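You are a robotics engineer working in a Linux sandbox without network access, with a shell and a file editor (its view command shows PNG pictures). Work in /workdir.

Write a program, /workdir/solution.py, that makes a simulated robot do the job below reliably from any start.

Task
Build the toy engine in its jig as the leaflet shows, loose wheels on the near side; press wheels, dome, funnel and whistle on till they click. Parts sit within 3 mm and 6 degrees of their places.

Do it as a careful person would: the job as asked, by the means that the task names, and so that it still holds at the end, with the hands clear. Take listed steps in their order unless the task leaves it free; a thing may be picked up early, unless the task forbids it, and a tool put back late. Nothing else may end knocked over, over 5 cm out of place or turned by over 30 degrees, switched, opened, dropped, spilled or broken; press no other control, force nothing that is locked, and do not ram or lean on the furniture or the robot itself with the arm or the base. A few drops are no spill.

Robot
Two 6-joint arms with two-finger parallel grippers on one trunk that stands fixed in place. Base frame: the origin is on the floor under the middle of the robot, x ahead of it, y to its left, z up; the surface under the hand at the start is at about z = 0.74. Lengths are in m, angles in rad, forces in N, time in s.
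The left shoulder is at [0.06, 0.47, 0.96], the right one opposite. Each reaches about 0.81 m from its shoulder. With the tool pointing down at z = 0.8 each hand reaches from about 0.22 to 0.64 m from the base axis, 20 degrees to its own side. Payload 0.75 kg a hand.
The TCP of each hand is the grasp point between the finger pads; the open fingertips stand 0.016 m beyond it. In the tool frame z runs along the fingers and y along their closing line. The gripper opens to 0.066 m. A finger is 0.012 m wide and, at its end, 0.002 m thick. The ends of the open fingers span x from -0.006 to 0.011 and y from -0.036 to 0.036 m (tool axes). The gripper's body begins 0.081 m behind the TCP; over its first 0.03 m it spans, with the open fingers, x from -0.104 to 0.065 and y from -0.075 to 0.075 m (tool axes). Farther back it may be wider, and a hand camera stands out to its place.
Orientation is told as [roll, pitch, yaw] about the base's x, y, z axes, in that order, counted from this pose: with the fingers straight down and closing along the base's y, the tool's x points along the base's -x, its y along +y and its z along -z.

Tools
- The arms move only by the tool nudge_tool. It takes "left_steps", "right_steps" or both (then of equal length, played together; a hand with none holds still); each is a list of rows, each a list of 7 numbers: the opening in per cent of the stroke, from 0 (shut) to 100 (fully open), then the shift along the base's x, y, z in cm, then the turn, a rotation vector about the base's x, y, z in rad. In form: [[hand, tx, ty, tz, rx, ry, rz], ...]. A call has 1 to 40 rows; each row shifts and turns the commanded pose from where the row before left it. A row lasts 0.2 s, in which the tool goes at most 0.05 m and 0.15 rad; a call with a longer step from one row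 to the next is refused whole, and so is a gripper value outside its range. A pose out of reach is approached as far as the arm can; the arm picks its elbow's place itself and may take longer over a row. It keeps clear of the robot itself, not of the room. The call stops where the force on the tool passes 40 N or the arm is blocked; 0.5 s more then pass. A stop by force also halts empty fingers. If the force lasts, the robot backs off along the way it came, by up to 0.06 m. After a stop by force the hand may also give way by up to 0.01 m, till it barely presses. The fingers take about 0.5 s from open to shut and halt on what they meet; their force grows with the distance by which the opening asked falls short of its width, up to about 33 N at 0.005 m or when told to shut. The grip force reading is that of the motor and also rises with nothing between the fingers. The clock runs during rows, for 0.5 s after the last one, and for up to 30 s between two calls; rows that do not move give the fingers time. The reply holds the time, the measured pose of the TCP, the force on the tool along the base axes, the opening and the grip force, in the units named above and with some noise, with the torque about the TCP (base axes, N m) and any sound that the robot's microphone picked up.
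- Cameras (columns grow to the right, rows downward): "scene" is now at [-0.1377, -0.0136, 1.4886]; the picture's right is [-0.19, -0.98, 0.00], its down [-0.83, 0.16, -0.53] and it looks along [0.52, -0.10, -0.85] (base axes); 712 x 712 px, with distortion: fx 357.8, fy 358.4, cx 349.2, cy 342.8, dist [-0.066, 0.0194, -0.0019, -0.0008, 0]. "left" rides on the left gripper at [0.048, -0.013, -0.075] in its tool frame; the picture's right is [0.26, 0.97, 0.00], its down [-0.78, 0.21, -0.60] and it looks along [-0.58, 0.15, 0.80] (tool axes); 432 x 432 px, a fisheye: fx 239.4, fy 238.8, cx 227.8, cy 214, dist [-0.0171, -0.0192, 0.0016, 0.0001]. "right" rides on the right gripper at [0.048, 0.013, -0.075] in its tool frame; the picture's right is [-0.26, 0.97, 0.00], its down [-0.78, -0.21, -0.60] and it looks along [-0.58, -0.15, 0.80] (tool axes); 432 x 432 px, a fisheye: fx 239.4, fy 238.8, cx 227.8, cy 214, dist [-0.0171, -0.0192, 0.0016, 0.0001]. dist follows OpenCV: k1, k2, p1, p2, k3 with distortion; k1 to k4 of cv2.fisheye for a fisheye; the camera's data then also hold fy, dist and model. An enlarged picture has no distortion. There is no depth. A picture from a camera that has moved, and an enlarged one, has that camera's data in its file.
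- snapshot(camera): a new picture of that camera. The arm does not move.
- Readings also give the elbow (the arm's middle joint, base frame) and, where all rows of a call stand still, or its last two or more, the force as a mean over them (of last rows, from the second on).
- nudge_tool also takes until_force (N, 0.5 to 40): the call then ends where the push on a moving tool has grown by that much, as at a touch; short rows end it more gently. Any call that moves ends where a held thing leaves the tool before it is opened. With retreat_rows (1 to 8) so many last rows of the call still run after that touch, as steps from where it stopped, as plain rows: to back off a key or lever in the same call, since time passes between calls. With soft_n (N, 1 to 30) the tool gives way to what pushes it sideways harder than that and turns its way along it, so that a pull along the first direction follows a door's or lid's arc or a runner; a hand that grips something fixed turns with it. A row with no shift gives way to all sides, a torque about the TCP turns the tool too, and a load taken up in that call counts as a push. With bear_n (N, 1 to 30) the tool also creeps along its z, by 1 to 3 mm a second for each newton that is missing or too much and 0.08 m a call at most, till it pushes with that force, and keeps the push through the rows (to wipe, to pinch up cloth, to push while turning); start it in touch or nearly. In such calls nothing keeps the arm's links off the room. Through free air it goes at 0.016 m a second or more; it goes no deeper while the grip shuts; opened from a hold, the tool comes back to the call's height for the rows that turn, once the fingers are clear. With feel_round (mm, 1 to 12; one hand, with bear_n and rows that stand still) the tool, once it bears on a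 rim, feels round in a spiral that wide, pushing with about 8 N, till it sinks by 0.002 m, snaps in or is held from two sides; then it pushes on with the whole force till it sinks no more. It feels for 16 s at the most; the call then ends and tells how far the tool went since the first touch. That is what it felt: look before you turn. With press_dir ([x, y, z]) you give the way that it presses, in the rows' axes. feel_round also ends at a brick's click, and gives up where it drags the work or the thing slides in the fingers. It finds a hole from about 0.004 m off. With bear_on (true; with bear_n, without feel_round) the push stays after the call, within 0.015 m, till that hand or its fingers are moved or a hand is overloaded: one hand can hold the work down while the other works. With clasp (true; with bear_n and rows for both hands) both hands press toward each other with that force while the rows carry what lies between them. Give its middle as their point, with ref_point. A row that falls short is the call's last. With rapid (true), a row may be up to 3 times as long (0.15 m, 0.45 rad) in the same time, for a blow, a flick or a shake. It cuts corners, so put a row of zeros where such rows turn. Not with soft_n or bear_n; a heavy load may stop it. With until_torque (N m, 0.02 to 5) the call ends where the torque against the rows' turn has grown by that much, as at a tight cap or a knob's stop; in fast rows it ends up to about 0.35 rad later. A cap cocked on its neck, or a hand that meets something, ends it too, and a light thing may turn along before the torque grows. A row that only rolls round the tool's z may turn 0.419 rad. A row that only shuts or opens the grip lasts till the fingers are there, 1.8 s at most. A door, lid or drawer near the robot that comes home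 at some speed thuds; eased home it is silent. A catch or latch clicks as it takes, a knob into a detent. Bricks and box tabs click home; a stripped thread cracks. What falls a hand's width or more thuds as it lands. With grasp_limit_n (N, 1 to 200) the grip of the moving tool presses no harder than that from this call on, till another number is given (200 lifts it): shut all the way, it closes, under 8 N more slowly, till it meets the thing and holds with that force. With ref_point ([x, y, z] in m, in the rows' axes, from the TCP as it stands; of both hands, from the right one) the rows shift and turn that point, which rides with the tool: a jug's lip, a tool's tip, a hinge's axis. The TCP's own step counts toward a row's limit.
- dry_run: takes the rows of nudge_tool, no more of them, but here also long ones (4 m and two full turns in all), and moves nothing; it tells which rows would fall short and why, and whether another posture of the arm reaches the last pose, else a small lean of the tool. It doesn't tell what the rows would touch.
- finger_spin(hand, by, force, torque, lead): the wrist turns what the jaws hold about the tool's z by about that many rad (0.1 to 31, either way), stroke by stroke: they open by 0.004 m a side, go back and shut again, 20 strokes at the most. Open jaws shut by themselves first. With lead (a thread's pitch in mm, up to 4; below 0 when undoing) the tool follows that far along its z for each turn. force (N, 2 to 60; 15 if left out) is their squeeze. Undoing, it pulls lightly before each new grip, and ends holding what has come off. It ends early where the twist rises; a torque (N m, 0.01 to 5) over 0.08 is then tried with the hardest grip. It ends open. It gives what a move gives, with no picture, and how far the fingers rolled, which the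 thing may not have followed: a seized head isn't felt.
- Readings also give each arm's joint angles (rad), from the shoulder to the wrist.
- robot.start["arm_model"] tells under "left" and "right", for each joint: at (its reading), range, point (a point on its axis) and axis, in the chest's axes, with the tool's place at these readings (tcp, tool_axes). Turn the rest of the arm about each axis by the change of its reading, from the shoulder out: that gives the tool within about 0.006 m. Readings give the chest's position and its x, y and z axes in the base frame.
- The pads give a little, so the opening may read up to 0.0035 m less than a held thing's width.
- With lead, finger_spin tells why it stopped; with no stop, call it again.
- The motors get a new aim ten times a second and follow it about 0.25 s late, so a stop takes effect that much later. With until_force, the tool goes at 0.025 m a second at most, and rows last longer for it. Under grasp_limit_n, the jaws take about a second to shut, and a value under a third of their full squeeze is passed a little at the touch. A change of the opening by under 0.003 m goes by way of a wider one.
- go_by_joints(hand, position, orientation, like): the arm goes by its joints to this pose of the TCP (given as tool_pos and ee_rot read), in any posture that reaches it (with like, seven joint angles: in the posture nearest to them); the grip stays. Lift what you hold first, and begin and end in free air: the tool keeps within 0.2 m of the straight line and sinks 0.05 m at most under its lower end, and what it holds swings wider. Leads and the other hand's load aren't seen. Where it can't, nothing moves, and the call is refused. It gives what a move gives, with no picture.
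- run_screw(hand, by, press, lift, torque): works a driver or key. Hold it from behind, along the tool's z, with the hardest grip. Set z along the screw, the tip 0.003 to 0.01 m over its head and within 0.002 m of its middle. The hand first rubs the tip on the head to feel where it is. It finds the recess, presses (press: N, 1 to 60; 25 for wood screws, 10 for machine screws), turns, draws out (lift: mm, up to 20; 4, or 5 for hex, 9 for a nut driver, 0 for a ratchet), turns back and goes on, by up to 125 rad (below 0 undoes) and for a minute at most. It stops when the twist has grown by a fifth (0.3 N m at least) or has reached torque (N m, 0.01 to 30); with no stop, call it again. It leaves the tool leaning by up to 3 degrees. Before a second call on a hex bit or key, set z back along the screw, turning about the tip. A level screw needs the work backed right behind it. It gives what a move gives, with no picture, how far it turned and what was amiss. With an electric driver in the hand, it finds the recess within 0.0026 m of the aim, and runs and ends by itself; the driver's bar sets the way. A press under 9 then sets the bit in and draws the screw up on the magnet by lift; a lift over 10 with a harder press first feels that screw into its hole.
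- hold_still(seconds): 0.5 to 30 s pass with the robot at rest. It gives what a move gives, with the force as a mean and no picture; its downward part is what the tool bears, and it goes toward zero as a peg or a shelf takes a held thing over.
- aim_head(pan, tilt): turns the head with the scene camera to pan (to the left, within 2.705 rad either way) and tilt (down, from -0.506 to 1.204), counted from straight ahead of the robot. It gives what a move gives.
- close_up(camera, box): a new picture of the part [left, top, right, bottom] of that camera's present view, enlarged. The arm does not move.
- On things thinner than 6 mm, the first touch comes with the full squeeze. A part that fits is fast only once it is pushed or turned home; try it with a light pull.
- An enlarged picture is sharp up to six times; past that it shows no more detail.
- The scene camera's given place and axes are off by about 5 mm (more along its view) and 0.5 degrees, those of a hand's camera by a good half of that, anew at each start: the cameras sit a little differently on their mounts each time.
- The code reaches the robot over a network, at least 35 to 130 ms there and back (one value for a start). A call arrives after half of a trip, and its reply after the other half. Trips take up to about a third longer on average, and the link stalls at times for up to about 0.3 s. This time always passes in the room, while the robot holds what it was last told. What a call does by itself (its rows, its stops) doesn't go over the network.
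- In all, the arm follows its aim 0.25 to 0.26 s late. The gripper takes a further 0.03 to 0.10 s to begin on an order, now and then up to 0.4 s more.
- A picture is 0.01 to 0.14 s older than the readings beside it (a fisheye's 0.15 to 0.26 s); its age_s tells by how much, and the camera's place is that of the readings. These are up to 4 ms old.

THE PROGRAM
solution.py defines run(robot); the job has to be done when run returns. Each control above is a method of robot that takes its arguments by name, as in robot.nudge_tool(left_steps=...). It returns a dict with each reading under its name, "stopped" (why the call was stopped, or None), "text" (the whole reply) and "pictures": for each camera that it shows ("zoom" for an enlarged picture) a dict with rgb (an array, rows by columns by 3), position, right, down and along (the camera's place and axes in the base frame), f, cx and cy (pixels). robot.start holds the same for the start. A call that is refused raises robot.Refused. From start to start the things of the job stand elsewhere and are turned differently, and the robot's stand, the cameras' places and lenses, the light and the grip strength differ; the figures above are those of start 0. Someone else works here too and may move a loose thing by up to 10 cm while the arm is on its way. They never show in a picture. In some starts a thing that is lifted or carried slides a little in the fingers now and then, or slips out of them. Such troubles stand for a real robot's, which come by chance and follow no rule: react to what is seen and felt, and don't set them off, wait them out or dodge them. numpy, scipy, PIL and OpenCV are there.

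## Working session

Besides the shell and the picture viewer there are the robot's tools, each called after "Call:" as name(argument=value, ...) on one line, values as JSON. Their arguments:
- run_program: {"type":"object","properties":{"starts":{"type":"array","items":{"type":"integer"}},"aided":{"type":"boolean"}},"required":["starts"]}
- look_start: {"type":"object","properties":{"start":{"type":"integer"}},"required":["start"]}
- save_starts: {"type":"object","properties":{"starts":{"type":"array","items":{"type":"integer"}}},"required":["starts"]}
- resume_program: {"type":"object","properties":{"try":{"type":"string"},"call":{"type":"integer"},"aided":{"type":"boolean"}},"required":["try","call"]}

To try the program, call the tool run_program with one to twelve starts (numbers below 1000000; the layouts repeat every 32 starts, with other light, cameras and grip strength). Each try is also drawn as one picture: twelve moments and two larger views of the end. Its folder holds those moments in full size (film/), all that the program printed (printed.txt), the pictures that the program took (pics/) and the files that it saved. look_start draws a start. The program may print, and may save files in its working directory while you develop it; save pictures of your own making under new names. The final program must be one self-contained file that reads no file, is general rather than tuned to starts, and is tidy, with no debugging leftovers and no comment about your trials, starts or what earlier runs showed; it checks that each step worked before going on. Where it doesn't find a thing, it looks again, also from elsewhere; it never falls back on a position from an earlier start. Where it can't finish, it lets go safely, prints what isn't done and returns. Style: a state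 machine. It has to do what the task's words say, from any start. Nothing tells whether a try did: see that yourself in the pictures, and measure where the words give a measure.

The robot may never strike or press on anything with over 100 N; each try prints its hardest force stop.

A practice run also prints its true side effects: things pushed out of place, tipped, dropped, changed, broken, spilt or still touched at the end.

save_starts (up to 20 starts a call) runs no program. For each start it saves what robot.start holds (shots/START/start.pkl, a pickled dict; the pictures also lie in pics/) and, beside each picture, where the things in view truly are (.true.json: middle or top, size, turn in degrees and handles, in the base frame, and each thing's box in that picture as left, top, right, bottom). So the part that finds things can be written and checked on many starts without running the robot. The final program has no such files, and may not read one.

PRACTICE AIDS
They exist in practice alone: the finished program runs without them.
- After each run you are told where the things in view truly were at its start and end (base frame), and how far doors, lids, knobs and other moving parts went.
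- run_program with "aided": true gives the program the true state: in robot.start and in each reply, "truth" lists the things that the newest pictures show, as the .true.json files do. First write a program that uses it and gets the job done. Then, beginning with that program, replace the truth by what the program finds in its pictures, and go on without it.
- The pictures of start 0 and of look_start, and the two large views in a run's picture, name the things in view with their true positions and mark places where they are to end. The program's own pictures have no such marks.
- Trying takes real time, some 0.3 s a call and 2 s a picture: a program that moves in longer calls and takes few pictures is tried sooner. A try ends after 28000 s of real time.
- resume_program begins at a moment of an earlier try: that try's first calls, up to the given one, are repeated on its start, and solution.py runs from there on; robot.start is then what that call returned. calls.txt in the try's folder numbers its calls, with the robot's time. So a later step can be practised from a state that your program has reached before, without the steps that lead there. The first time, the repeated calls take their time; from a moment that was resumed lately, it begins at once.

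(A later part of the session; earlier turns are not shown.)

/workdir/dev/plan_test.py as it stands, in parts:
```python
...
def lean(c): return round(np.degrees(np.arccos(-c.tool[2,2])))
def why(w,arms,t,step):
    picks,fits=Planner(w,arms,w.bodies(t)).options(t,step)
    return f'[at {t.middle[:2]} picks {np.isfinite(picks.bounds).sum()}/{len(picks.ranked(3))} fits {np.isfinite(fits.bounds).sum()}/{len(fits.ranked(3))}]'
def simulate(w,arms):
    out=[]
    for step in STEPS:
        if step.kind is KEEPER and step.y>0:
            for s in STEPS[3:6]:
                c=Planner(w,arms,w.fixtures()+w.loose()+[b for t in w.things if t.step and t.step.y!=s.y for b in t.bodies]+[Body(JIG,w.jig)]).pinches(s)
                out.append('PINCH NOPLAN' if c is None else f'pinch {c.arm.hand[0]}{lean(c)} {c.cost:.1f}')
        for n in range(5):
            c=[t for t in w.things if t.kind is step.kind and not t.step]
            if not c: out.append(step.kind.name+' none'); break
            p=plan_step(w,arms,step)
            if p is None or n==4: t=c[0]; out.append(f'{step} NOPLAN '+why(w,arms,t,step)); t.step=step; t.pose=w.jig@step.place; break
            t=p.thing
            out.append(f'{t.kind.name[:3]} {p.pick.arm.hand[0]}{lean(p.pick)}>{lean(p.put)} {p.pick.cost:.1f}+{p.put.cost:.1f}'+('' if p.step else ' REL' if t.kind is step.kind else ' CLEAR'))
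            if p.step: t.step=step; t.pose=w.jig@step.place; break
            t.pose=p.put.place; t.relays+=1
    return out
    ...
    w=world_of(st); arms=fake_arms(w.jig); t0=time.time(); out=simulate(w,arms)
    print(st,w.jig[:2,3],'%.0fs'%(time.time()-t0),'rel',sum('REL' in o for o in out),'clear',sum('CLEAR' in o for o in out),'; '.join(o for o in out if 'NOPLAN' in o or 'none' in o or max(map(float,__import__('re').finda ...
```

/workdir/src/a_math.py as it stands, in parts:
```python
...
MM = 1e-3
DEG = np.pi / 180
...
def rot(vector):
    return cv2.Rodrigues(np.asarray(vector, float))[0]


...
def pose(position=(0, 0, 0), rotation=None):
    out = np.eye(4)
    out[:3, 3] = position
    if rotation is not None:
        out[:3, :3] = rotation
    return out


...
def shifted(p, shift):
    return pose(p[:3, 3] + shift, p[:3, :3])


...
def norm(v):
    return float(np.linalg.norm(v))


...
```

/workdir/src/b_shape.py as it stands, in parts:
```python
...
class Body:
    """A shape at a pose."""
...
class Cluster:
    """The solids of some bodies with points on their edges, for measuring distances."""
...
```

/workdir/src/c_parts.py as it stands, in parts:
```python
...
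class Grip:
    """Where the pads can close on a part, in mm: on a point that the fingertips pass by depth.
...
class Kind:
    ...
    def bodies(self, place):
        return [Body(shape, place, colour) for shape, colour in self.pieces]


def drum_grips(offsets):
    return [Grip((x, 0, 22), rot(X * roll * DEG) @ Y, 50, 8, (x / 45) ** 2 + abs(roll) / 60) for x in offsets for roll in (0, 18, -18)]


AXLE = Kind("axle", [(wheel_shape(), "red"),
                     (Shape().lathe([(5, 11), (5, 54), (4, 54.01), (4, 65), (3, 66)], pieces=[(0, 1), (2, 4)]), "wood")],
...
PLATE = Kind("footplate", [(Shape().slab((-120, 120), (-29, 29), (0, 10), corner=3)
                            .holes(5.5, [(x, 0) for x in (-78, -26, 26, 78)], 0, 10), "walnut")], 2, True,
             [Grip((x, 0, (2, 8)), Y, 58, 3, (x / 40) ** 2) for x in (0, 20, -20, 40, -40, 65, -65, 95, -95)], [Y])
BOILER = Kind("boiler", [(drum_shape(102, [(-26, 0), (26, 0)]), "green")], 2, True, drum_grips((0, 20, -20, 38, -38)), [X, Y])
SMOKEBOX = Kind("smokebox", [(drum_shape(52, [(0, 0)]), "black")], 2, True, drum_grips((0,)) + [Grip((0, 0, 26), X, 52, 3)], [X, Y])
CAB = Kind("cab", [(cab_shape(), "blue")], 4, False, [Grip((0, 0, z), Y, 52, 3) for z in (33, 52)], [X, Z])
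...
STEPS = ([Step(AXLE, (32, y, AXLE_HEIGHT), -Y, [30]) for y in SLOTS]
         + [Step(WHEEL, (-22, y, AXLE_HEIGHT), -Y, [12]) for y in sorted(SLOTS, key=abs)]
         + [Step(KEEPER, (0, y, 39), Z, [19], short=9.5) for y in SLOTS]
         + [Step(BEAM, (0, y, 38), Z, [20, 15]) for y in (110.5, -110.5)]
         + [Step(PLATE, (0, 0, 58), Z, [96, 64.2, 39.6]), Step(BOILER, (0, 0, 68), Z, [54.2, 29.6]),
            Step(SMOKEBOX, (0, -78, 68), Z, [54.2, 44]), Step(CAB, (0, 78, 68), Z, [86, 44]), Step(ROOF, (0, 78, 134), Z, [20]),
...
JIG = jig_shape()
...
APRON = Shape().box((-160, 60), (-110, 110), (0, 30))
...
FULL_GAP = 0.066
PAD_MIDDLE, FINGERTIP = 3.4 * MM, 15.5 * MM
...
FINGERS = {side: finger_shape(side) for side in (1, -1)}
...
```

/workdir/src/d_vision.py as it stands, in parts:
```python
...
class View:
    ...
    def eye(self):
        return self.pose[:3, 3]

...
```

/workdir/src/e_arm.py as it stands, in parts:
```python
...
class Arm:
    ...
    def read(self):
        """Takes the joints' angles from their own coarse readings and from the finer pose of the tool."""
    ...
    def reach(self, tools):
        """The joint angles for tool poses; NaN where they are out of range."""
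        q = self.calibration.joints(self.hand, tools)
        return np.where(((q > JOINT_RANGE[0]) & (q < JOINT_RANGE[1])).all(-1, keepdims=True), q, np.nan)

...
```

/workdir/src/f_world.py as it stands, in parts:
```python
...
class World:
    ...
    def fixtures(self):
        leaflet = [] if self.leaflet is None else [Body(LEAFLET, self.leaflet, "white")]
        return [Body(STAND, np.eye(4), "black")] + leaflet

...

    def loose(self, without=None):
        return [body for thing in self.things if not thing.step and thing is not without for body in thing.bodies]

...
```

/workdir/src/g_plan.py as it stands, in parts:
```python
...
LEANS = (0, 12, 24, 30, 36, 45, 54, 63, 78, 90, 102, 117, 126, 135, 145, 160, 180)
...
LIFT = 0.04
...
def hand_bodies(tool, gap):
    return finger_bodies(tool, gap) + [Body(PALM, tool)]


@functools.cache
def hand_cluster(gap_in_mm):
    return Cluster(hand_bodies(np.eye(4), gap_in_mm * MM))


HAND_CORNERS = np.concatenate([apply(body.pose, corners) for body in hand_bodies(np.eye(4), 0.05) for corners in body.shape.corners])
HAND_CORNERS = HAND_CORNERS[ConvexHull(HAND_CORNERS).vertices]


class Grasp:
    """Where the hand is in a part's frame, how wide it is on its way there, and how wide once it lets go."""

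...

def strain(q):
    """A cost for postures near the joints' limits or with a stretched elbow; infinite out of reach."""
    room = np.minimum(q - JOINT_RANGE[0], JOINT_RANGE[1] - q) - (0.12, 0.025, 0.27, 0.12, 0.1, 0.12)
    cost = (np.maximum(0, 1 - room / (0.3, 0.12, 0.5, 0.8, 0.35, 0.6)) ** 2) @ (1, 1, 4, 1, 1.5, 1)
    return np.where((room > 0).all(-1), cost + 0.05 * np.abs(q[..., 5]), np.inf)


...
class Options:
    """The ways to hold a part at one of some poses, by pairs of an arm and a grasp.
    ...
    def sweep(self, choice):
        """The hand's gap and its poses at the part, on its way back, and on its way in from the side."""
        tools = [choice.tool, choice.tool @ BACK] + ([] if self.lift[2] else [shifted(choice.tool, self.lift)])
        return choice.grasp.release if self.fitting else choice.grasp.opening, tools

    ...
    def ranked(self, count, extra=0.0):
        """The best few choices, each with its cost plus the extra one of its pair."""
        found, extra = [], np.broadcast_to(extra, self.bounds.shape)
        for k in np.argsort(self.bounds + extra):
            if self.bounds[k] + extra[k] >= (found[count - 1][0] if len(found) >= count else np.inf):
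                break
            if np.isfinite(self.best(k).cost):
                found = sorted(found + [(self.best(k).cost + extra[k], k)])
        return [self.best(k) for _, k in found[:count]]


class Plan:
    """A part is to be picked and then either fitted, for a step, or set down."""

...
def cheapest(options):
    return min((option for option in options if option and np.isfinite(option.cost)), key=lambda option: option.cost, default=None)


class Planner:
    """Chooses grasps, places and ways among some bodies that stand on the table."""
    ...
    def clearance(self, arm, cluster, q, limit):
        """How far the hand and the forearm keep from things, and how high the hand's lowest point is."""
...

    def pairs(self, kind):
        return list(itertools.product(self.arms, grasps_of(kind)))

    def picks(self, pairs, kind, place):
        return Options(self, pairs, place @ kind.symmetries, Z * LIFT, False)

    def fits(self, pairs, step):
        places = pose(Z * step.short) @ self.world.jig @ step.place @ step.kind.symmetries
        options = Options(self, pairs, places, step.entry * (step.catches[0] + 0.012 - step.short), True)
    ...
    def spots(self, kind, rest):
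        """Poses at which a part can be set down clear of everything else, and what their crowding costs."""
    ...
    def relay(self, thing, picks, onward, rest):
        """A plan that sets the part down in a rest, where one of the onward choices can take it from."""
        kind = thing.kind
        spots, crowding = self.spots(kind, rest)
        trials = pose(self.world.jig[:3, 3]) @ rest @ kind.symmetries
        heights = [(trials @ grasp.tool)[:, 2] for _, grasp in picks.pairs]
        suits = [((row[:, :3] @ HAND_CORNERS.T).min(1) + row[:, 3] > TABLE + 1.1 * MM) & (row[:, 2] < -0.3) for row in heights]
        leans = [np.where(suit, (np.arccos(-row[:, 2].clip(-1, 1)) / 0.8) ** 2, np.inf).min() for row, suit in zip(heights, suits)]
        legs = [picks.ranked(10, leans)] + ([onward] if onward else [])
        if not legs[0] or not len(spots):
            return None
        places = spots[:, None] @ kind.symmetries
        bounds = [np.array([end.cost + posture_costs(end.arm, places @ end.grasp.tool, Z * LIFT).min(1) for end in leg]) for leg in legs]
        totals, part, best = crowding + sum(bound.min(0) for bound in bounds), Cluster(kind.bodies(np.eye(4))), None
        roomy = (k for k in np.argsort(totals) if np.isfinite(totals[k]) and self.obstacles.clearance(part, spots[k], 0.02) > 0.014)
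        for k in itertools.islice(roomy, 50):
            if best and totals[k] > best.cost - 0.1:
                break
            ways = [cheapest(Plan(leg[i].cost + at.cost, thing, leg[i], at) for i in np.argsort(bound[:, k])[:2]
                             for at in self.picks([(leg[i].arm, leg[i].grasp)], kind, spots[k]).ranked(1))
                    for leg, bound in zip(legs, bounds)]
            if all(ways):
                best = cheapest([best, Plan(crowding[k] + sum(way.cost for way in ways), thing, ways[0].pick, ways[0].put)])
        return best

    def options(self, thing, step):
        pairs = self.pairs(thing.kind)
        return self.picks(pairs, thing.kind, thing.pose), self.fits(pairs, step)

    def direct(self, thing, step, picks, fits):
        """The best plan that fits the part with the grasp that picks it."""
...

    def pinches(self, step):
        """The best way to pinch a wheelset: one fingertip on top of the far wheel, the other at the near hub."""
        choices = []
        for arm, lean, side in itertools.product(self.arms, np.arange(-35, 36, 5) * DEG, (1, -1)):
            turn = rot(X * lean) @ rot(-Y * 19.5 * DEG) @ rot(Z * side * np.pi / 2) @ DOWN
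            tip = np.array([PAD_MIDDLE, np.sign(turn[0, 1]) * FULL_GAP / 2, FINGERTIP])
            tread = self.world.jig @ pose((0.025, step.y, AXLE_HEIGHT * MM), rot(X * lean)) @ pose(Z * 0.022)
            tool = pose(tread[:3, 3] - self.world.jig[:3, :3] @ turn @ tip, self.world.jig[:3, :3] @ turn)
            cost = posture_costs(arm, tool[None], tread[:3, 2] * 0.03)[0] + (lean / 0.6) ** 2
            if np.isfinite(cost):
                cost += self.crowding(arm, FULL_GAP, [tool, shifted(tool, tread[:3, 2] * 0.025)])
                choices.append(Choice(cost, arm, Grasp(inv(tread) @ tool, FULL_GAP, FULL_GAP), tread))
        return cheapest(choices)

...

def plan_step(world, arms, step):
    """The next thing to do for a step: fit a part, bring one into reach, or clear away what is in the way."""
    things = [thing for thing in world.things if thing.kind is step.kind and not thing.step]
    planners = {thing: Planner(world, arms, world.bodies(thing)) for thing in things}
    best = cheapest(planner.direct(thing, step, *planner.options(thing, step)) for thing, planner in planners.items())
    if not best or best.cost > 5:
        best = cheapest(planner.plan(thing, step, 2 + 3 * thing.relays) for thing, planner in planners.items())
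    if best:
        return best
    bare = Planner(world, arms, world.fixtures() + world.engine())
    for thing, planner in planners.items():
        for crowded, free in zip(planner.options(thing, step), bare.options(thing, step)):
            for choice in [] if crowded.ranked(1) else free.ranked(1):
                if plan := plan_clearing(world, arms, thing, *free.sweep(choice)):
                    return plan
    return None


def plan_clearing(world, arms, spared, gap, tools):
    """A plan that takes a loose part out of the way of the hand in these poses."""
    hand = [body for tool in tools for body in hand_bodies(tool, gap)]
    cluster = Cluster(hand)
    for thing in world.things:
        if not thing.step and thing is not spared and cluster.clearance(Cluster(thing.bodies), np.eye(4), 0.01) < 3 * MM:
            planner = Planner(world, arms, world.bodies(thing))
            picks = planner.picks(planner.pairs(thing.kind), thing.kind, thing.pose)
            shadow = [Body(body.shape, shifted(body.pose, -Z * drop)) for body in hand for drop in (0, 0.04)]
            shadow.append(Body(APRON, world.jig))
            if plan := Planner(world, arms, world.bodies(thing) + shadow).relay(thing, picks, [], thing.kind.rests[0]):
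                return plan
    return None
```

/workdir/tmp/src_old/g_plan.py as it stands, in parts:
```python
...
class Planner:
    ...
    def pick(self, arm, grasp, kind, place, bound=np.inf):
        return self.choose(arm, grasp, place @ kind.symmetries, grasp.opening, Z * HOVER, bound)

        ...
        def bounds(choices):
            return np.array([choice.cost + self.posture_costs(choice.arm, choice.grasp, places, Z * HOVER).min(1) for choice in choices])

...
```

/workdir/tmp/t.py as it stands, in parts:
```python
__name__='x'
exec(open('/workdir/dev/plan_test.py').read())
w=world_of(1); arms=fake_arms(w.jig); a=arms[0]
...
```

```bash
cd /workdir && python3 - <<'EOF'
s=open('/workdir/src/g_plan.py').read()
a=s.index('@functools.cache\ndef grasps_of'); b=s.index('def strain')
s=s[:a]+'''def grasp_at(kind, grip, lean, skew=0.0, roll=0.0):
    """A grip taken with the hand leaning about the closing line; None unless just the pads touch the part."""
    part, across = part_cluster(kind), np.cross(grip.closing, Z)
    askew = rot(Z * skew) @ rot(across * roll)
    closing, along = askew @ grip.closing, askew @ rot(grip.closing * lean) @ -Z
    turn = np.c_[np.cross(closing, along), closing, along]
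    point = grip.point(lean) + Z * (len(grip.band) - 1) * grip.width / 2 * abs(np.tan(roll))
    tool = pose(point - turn @ (PAD_MIDDLE, 0, FINGERTIP - grip.depth), turn)

    def clear(gap, back):
        return part.clearance(hand_cluster(round(gap / MM)), tool @ pose(-Z * back), 0.01) > 1.4 * MM

    def touches(side):
        return part.clearance(finger_cluster(side), shifted(tool, Z * 2 * MM) @ pose(Y * side * (grip.width / 2 - 3 * MM)), 0.01) < 0

    openings = np.minimum(grip.width + np.array([11, 18, 25]) * MM, FULL_GAP)
    opening = next((gap for gap in openings if all(clear(gap - 2 * MM, back) for back in (0, 0.008, 0.018, 0.03))), None)
    if opening and (all(map(touches, FINGERS)) if skew or roll else clear(grip.width + 4 * MM, 0)):
        return Grasp(tool, grip.width, opening, lean, grip.cost + 3 * np.hypot(skew, roll))


@functools.cache
def grasps_of(kind):
    leans = {side * lean for lean in LEANS for side in (1, -1) if lean < (110 if kind.flips else 180)} | {0 if kind.flips else 180}
    rolls = (0, 18 * DEG, -18 * DEG) if kind in (BOILER, SMOKEBOX) else (0,)
    return list(filter(None, (grasp_at(kind, grip, lean * DEG, 0, roll) for grip in kind.grips for lean in sorted(leans) for roll in rolls
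                              if not roll or grip.closing is Y)))


@functools.cache
def askew_grasps_of(kind):
    """Grasps that are not square to the part's faces: good enough to fetch it from the edge of the reach."""
    skews, rolls = ((0, 9, -9), (0, 5.5, -5.5)) if kind is PLATE else ((0, 14, -14, 26, -26), (0, 10, -10, 24, -24))
    angles = itertools.product((24, -24, 36, -36, 45, -45, 54, -54), skews[:1 if kind.round else None], rolls)
    return list(filter(None, (grasp_at(kind, grip, *np.radians(turns)) for turns in angles for grip in kind.grips
                              if 0 < np.hypot(*turns[1:]) < 30)))


'''+s[b:]
s=s.replace('''HAND_CORNERS = np.conc''','''@functools.cache
def finger_cluster(side):
    return Cluster([Body(FINGERS[side], np.eye(4))])


@functools.cache
def part_cluster(kind):
    return Cluster(kind.bodies(np.eye(4)))


HAND_CORNERS = np.conc''',1)
s=s.replace("Cluster(kind.bodies(np.eye(4))), None\n        roomy","part_cluster(kind), None\n        roomy")
s=s.replace('''    def pairs(self, kind):
        return list(itertools.product(self.arms, grasps_of(kind)))

    def picks(self, pairs, kind, place):
        return Options(self, pairs, place @ kind.symmetries, Z * LIFT, False)

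    def fits(self, pairs, step):
        places''','''    def picks(self, kind, place, pairs=None):
        return Options(self, pairs or list(itertools.product(self.arms, grasps_of(kind))), place @ kind.symmetries, Z * LIFT, False)

    def fetches(self, thing):
        """The picks for setting a part down elsewhere: square ones, or askew ones if there is no other way."""
        picks = self.picks(thing.kind, thing.pose)
        if picks.least() > 6 and (askew := askew_grasps_of(thing.kind)):
            return self.picks(thing.kind, thing.pose, picks.pairs + list(itertools.product(self.arms, askew)))
        return picks

    def fits(self, step, pairs=None):
        pairs = pairs or list(itertools.product(self.arms, grasps_of(step.kind)))
        places''')
s=s.replace("self.picks([(leg[i].arm, leg[i].grasp)], kind, spots[k])","self.picks(kind, spots[k], [(leg[i].arm, leg[i].grasp)])")
s=s.replace('''        return [self.best(k) for _, k in found[:count]]
''','''        return [self.best(k) for _, k in found[:count]]

    def least(self):
        return min([choice.cost for choice in self.ranked(1)], default=np.inf)
''')
a=s.index('    def options(self, thing, step):'); b=s.index('    def pinches')
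s=s[:a]+'''    def direct(self, thing, step):
        """The best plan that fits the part with the grasp that picks it."""
        picks, fits, best = self.picks(thing.kind, thing.pose), self.fits(step), None
        for k in np.argsort(picks.bounds + fits.bounds):
            if picks.bounds[k] + fits.bounds[k] >= (best.cost if best else np.inf):
                break
            if np.isfinite(picks.best(k).cost):
                best = cheapest([best, Plan(picks.best(k).cost + fits.best(k).cost, thing, picks.best(k), fits.best(k), step)])
        return best

    def detour(self, thing, step):
        """The best plan that sets the part down on the way to a step, upright if one move can do that."""
        kind, picks, onward = thing.kind, self.fetches(thing), self.fits(step).ranked(6)
        rests = kind.rests[:1] + [rest for rest in kind.rests[1:] if not thing.upright and abs(rest[2, 2] - thing.pose[2, 2]) > 0.5]
        for targets, rest in itertools.product((onward, []), rests) if onward else ():
            if relay := self.relay(thing, picks, targets, rest):
                relay.cost += 2 + 3 * thing.relays + (0 if targets else 20)
                return relay
        return None

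'''+s[b:]
a=s.index('def plan_step')
s=s[:a]+'''def plan_step(world, arms, step):
    """The next thing to do for a step: fit a part, bring one into reach, or clear away what is in the way."""
    planners = {thing: Planner(world, arms, world.bodies(thing)) for thing in world.things if thing.kind is step.kind and not thing.step}
    best = cheapest(planner.direct(thing, step) for thing, planner in planners.items())
    for thing, planner in planners.items():
        if not best or best.cost > planner.picks(thing.kind, thing.pose).least() + planner.fits(step).least() + 3:
            best = cheapest([best, planner.detour(thing, step)])
    bare = Planner(world, arms, world.fixtures() + world.engine())
    for thing, planner in planners.items():
        for options in (lambda among: among.fits(step), lambda among: among.fetches(thing))[:1 if best else 2]:
            free = options(bare)
            if options(planner).least() > free.least() + 2.5:
                if plan := plan_clearing(world, arms, thing, *free.sweep(free.ranked(1)[0])):
                    return plan
    return best


def plan_clearing(world, arms, spared, gap, tools):
    """A plan that takes a loose part out of the way of the hand in these poses."""
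    hand = [body for tool in tools for body in hand_bodies(tool, gap)]
    shadow = [Body(body.shape, shifted(body.pose, -Z * drop)) for body in hand for drop in (0, 0.04)]
    for thing in world.things:
        if not thing.step and thing is not spared and thing.relays < 3:
            if Cluster(hand).clearance(part_cluster(thing.kind), thing.pose, 0.01) < 4 * MM:
                if plan := plan_removal(world, arms, thing, shadow):
                    return plan
    return None


def plan_removal(world, arms, thing, shunned=()):
    """A plan that sets a part down where it is in nobody's way and can be picked when its turn comes."""
    picks = Planner(world, arms, world.bodies(thing)).fetches(thing)
    step = [step for step in STEPS if step.kind is thing.kind][-1]
    onward = Planner(world, arms, world.fixtures() + world.engine_before(step)).fits(step).ranked(6)
    apron = [Body(APRON, world.jig)] if any(map(world.lacks, STEPS[:6])) else []
    later = Planner(world, arms, world.bodies(thing) + world.engine_before(step) + apron + list(shunned))
    return later.relay(thing, picks, onward, thing.kind.rests[0]) or later.relay(thing, picks, [], thing.kind.rests[0])


def plan_ahead(world, arms):
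    """A plan that fetches a part from where the growing engine would shut it in."""
    for thing in world.things:
        if not thing.step and not thing.relays and norm((thing.middle - world.jig[:3, 3])[:2]) < 0.3:
            step = [step for step in STEPS if step.kind is thing.kind][-1]
            now, later = (Planner(world, arms, world.fixtures() + engine).picks(thing.kind, thing.pose).least()
                          for engine in (world.engine(), world.engine_before(step)))
            if later > min(now + 2, 8) and (plan := plan_removal(world, arms, thing)):
                return plan
    return None


'''
open('/workdir/src/g_plan.py','w').write(s)
s=open('/workdir/src/c_parts.py').read()
s=s.replace('''def drum_grips(offsets):
    return [Grip((x, 0, 22), rot(X * roll * DEG) @ Y, 50, 8, (x / 45) ** 2 + abs(roll) / 60) for x in offsets for roll in (0, 18, -18)]


''','').replace("drum_grips((0, 20, -20, 38, -38)), [X, Y])","\n              [Grip((x, 0, 22), Y, 50, 8, (x / 45) ** 2) for x in (0, 20, -20, 38, -38)], [X, Y])").replace("drum_grips((0,)) + [Grip(","[Grip((0, 0, 22), Y, 50, 8), Grip(").replace(", \n",",\n")
open('/workdir/src/c_parts.py','w').write(s)
s=open('/workdir/src/f_world.py').read()
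s=s.replace('''    def loose(self''','''    def engine_before(self, step):
        """The engine as it will stand when a step's turn has come."""
        return [Body(JIG, self.jig, "wood")] + [body for done in STEPS[:STEPS.index(step)] for body in done.kind.bodies(self.jig @ done.place)]

    def part_of(self, step):
        return next((thing for thing in self.things if thing.step is step), None)

    def lacks(self, step):
        return self.part_of(step) is None

    def loose(self''')
open('/workdir/src/f_world.py','w').write(s)
s=open('/workdir/dev/plan_test.py').read()
s=s.replace("picks,fits=Planner(w,arms,w.bodies(t)).options(t,step)","pl=Planner(w,arms,w.bodies(t)); picks,fits=pl.fetches(t),pl.fits(step)")
s=s.replace('''    out=[]
    for step in STEPS:''','''    out=[]
    while p:=plan_ahead(w,arms):
        t=p.thing; out.append(f'{t.kind.name[:3]} {p.pick.arm.hand[0]}{lean(p.pick)}>{lean(p.put)} {p.pick.cost:.1f}+{p.put.cost:.1f} AHEAD'); t.pose=p.put.place; t.relays+=1
    for step in STEPS:''').replace("'clear',","'ahead',sum('AHEAD' in o for o in out),'clear',")
open('/workdir/dev/plan_test.py','w').write(s)
EOF
(Q=1 python3 dev/plan_test.py 0 2 4 6 8 10 12 14 > tmp/a.txt & Q=1 python3 dev/plan_test.py 1 3 5 7 9 11 13 15 > tmp/b.txt; wait); cat tmp/a.txt tmp/b.txt
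```

```text
{'axle': 48, 'wheel': 32, 'keeper': 126, 'buffer beam': 84, 'footplate': 131, 'boiler': 283, 'smokebox': 84, 'cab': 64, 'roof': 32, 'dome': 32, 'funnel': 54, 'whistle': 32} 2.8s
0 [ 0.48 -0.2 ] 76s rel 4 ahead 1 clear 0 whe r36>65 0.7+4.2
2 [0.43 0.05] 63s rel 2 ahead 0 clear 0 
4 [ 0.44 -0.15] 58s rel 3 ahead 0 clear 0 whe r36>54 0.8+4.3
6 [ 0.48 -0.  ] 67s rel 1 ahead 1 clear 0 boi r42>42 3.8+2.0 AHEAD; whe l36>54 0.7+4.1; kee l45>45 1.3+4.2; the buffer beam at -110 mm NOPLAN [at [ 0.56 -0.01] picks 83/0 fits 60/3]
8 [ 0.44 -0.05] 58s rel 1 ahead 0 clear 0 buffer beam none; funnel none
10 [ 0.48 -0.09] 82s rel 3 ahead 0 clear 0 axl l45>60 1.0+3.8; whe r36>54 0.7+3.6; the buffer beam at -110 mm NOPLAN [at [0.62 0.  ] picks 7/0 fits 59/3]; the boiler at +0 mm NOPLAN [at [ 0.65 -0.1 ] picks 0/0 fits 279/3]
12 [ 0.49 -0.01] 71s rel 3 ahead 0 clear 0 whe l36>54 0.6+4.6; the dome at -26 mm NOPLAN [at [0.56 0.02] picks 14/0 fits 26/3]
14 [ 0.49 -0.11] 43s rel 2 ahead 0 clear 0 whe l24>67 0.3+4.4; the wheel at -52 mm NOPLAN [at [ 0.59 -0.06] picks 7/0 fits 3/2]
{'axle': 48, 'wheel': 32, 'keeper': 126, 'buffer beam': 84, 'footplate': 131, 'boiler': 283, 'smokebox': 84, 'cab': 64, 'roof': 32, 'dome': 32, 'funnel': 54, 'whistle': 32} 2.5s
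1 [ 0.53 -0.  ] 63s rel 2 ahead 0 clear 0 the wheel at -52 mm NOPLAN [at [0.65 0.07] picks 3/0 fits 5/2]; the buffer beam at -110 mm NOPLAN [at [0.59 0.05] picks 46/0 fits 60/3]
3 [ 0.54 -0.04] 53s rel 3 ahead 0 clear 0 the buffer beam at -110 mm NOPLAN [at [ 0.61 -0.04] picks 29/0 fits 60/3]; cab r63>63 2.5+4.2
5 [0.42 0.06] 52s rel 1 ahead 0 clear 0 
7 [0.48 0.1 ] 57s rel 2 ahead 0 clear 0 whe l36>54 0.6+3.7
9 [ 0.43 -0.11] 68s rel 5 ahead 0 clear 1 whe r36>54 0.7+3.8
11 [0.44 0.05] 54s rel 1 ahead 0 clear 0 
13 [ 0.43 -0.05] 80s rel 3 ahead 0 clear 0 
15 [ 0.48 -0.  ] 63s rel 2 ahead 1 clear 0 whe l36>54 0.6+3.9
```

```bash
cd /workdir && ls -la . src dev tmp | head -120 && wc -l src/*.py dev/*.py tmp/h_skills_old.py
```

```text
.:
total 120
drwxr-xr-x  9 agent agent  4096 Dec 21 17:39 .
drwxr-xr-x 22 root  root   4096 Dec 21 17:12 ..
drwxr-xr-x  2 agent agent  4096 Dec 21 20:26 dev
drwxr-xr-x  2 agent agent  4096 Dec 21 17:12 pics
drwxr-xr-x 47 agent agent  4096 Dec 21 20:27 runs
drwxr-xr-x 18 agent agent  4096 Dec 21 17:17 shots
-rw-r--r--  1 agent agent 80127 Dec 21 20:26 solution.py
drwxr-xr-x  2 agent agent  4096 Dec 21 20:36 src
drwxr-xr-x  3 agent agent  4096 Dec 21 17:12 start0
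drwxr-xr-x  3 agent agent  4096 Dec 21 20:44 tmp

dev:
total 240
drwxr-xr-x 2 agent agent  4096 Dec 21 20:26 .
drwxr-xr-x 9 agent agent  4096 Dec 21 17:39 ..
-rw-r--r-- 1 agent agent   699 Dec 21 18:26 an5.py
-rw-r--r-- 1 agent agent   646 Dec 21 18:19 an6.py
-rw-r--r-- 1 agent agent   653 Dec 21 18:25 an7.py
-rw-r--r-- 1 agent agent  4073 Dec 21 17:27 base0.py
-rw-r--r-- 1 agent agent   280 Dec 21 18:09 build.py
-rw-r--r-- 1 agent agent  3022 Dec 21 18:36 col.py
-rw-r--r-- 1 agent agent   680 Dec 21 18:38 col2.py
-rw-r--r-- 1 agent agent   946 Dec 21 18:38 col3.py
-rw-r--r-- 1 agent agent   379 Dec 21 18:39 col4.py
-rw-r--r-- 1 agent agent  4339 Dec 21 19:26 dbg.py
-rw-r--r-- 1 agent agent  1561 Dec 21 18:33 det.py
-rw-r--r-- 1 agent agent   995 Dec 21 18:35 det2.py
-rw-r--r-- 1 agent agent   722 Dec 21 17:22 e1.py
-rw-r--r-- 1 agent agent  1670 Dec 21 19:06 e10.py
-rw-r--r-- 1 agent agent  1818 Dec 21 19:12 e11.py
-rw-r--r-- 1 agent agent   899 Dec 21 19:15 e12.py
-rw-r--r-- 1 agent agent   719 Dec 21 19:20 e13.py
-rw-r--r-- 1 agent agent   638 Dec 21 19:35 e14.py
-rw-r--r-- 1 agent agent   794 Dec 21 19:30 e15.py
-rw-r--r-- 1 agent agent   908 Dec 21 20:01 e16.py
-rw-r--r-- 1 agent agent  1319 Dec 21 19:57 e17.py
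-rw-r--r-- 1 agent agent   912 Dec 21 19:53 e18.py
-rw-r--r-- 1 agent agent  1180 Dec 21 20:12 e19.py
-rw-r--r-- 1 agent agent   893 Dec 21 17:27 e2.py
-rw-r--r-- 1 agent agent   620 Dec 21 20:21 e20.py
-rw-r--r-- 1 agent agent   133 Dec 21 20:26 e21.py
-rw-r--r-- 1 agent agent  1592 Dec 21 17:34 e3.py
-rw-r--r-- 1 agent agent  1402 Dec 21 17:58 e4.py
-rw-r--r-- 1 agent agent  1258 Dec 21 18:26 e5.py
-rw-r--r-- 1 agent agent  1466 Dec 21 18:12 e6.py
-rw-r--r-- 1 agent agent  1273 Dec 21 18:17 e7.py
-rw-r--r-- 1 agent agent   517 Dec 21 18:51 e8.py
-rw-r--r-- 1 agent agent  1607 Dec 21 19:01 e9.py
-rw-r--r-- 1 agent agent  2696 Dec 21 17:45 fitjig.py
-rw-r--r-- 1 agent agent  1077 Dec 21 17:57 fr.py
-rw-r--r-- 1 agent agent  1155 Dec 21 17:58 fr2.py
-rw-r--r-- 1 agent agent  1418 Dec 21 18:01 fr3.py
-rw-r--r-- 1 agent agent  1279 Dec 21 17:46 kin.py
-rw-r--r-- 1 agent agent  3337 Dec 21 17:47 kin2.py
-rw-r--r-- 1 agent agent  1209 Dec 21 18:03 kin3.py
-rw-r--r-- 1 agent agent  1249 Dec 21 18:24 kin4.py
-rw-r--r-- 1 agent agent  2310 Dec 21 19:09 lib.py
-rw-r--r-- 1 agent agent  5309 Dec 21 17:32 meas.py
-rw-r--r-- 1 agent agent  1781 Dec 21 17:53 mfing.py
-rw-r--r-- 1 agent agent  1875 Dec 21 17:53 mfing2.py
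-rw-r--r-- 1 agent agent  1672 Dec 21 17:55 mfing3.py
-rw-r--r-- 1 agent agent  1219 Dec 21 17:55 mfing4.py
-rw-r--r-- 1 agent agent  1920 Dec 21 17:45 mjig.py
-rw-r--r-- 1 agent agent   760 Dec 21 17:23 mont.py
-rw-r--r-- 1 agent agent  3191 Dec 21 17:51 mparts.py
-rw-r--r-- 1 agent agent  2775 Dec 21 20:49 plan_test.py
-rw-r--r-- 1 agent agent 14682 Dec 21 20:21 sk.py
-rw-r--r-- 1 agent agent  2226 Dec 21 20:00 tip.py

src:
total 96
drwxr-xr-x 2 agent agent  4096 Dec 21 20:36 .
drwxr-xr-x 9 agent agent  4096 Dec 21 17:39 ..
-rw-r--r-- 1 agent agent  2358 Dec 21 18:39 a_math.py
-rw-r--r-- 1 agent agent  7724 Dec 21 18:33 b_shape.py
-rw-r--r-- 1 agent agent  9842 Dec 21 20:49 c_parts.py
-rw-r--r-- 1 agent agent 15747 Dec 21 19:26 d_vision.py
-rw-r--r-- 1 agent agent 13853 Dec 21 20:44 e_arm.py
-rw-r--r-- 1 agent agent  8228 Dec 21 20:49 f_world.py
-rw-r--r-- 1 agent agent 19383 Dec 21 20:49 g_plan.py

tmp:
total 21836
drwxr-xr-x 3 agent agent     4096 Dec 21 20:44 .
drwxr-xr-x 9 agent agent     4096 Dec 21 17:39 ..
-rw-r--r-- 1 agent agent     1562 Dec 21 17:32 Ts.pkl
-rw-r--r-- 1 agent agent     1072 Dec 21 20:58 a.txt
-rw-r--r-- 1 agent agent      801 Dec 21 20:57 b.txt
-rw-r--r-- 1 agent agent 10674398 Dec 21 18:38 col.pkl
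-rw-r--r-- 1 agent agent  9970645 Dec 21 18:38 colc.pkl
-rw-r--r-- 1 agent agent     1778 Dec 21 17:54 fing.pkl
-rw-r--r-- 1 agent agent     2241 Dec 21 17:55 fing3.pkl
-rw-r--r-- 1 agent agent    10227 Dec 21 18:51 h_skills_old.py
-rw-r--r-- 1 agent agent    98914 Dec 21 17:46 jigfits.pkl
-rw-r--r-- 1 agent agent     1025 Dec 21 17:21 jigpos.py
-rw-r--r-- 1 agent agent   643323 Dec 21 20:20 m.png
-rw-r--r-- 1 agent agent   903790 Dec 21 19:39 m1.png
drwxr-xr-x 2 agent agent     4096 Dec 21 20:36 src_old
-rw-r--r-- 1 agent agent      648 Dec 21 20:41 t.py
    89 src/a_math.py
   150 src/b_shape.py
   179 src/c_parts.py
   277 src/d_vision.py
   272 src/e_arm.py
   167 src/f_world.py
   349 src/g_plan.py
     9 dev/an5.py
    12 dev/an6.py
    10 dev/an7.py
    73 dev/base0.py
     5 dev/build.py
    49 dev/col.py
    13 dev/col2.py
    11 dev/col3.py
     6 dev/col4.py
    61 dev/dbg.py
    24 dev/det.py
    13 dev/det2.py
    12 dev/e1.py
    24 dev/e10.py
    26 dev/e11.py
    12 dev/e12.py
     9 dev/e13.py
    11 dev/e14.py
    14 dev/e15.py
    13 dev/e16.py
    20 dev/e17.py
    12 dev/e18.py
    19 dev/e19.py
    17 dev/e2.py
     9 dev/e20.py
     3 dev/e21.py
    29 dev/e3.py
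    22 dev/e4.py
    22 dev/e5.py
    27 dev/e6.py
    22 dev/e7.py
     6 dev/e8.py
    27 dev/e9.py
    36 dev/fitjig.py
    20 dev/fr.py
    20 dev/fr2.py
    21 dev/fr3.py
    18 dev/kin.py
    51 dev/kin2.py
    17 dev/kin3.py
    22 dev/kin4.py
    35 dev/lib.py
    77 dev/meas.py
    29 dev/mfing.py
    26 dev/mfing2.py
    22 dev/mfing3.py
    14 dev/mfing4.py
    26 dev/mjig.py
    17 dev/mont.py
    44 dev/mparts.py
    40 dev/plan_test.py
   217 dev/sk.py
    34 dev/tip.py
   193 tmp/h_skills_old.py
  3104 total
```

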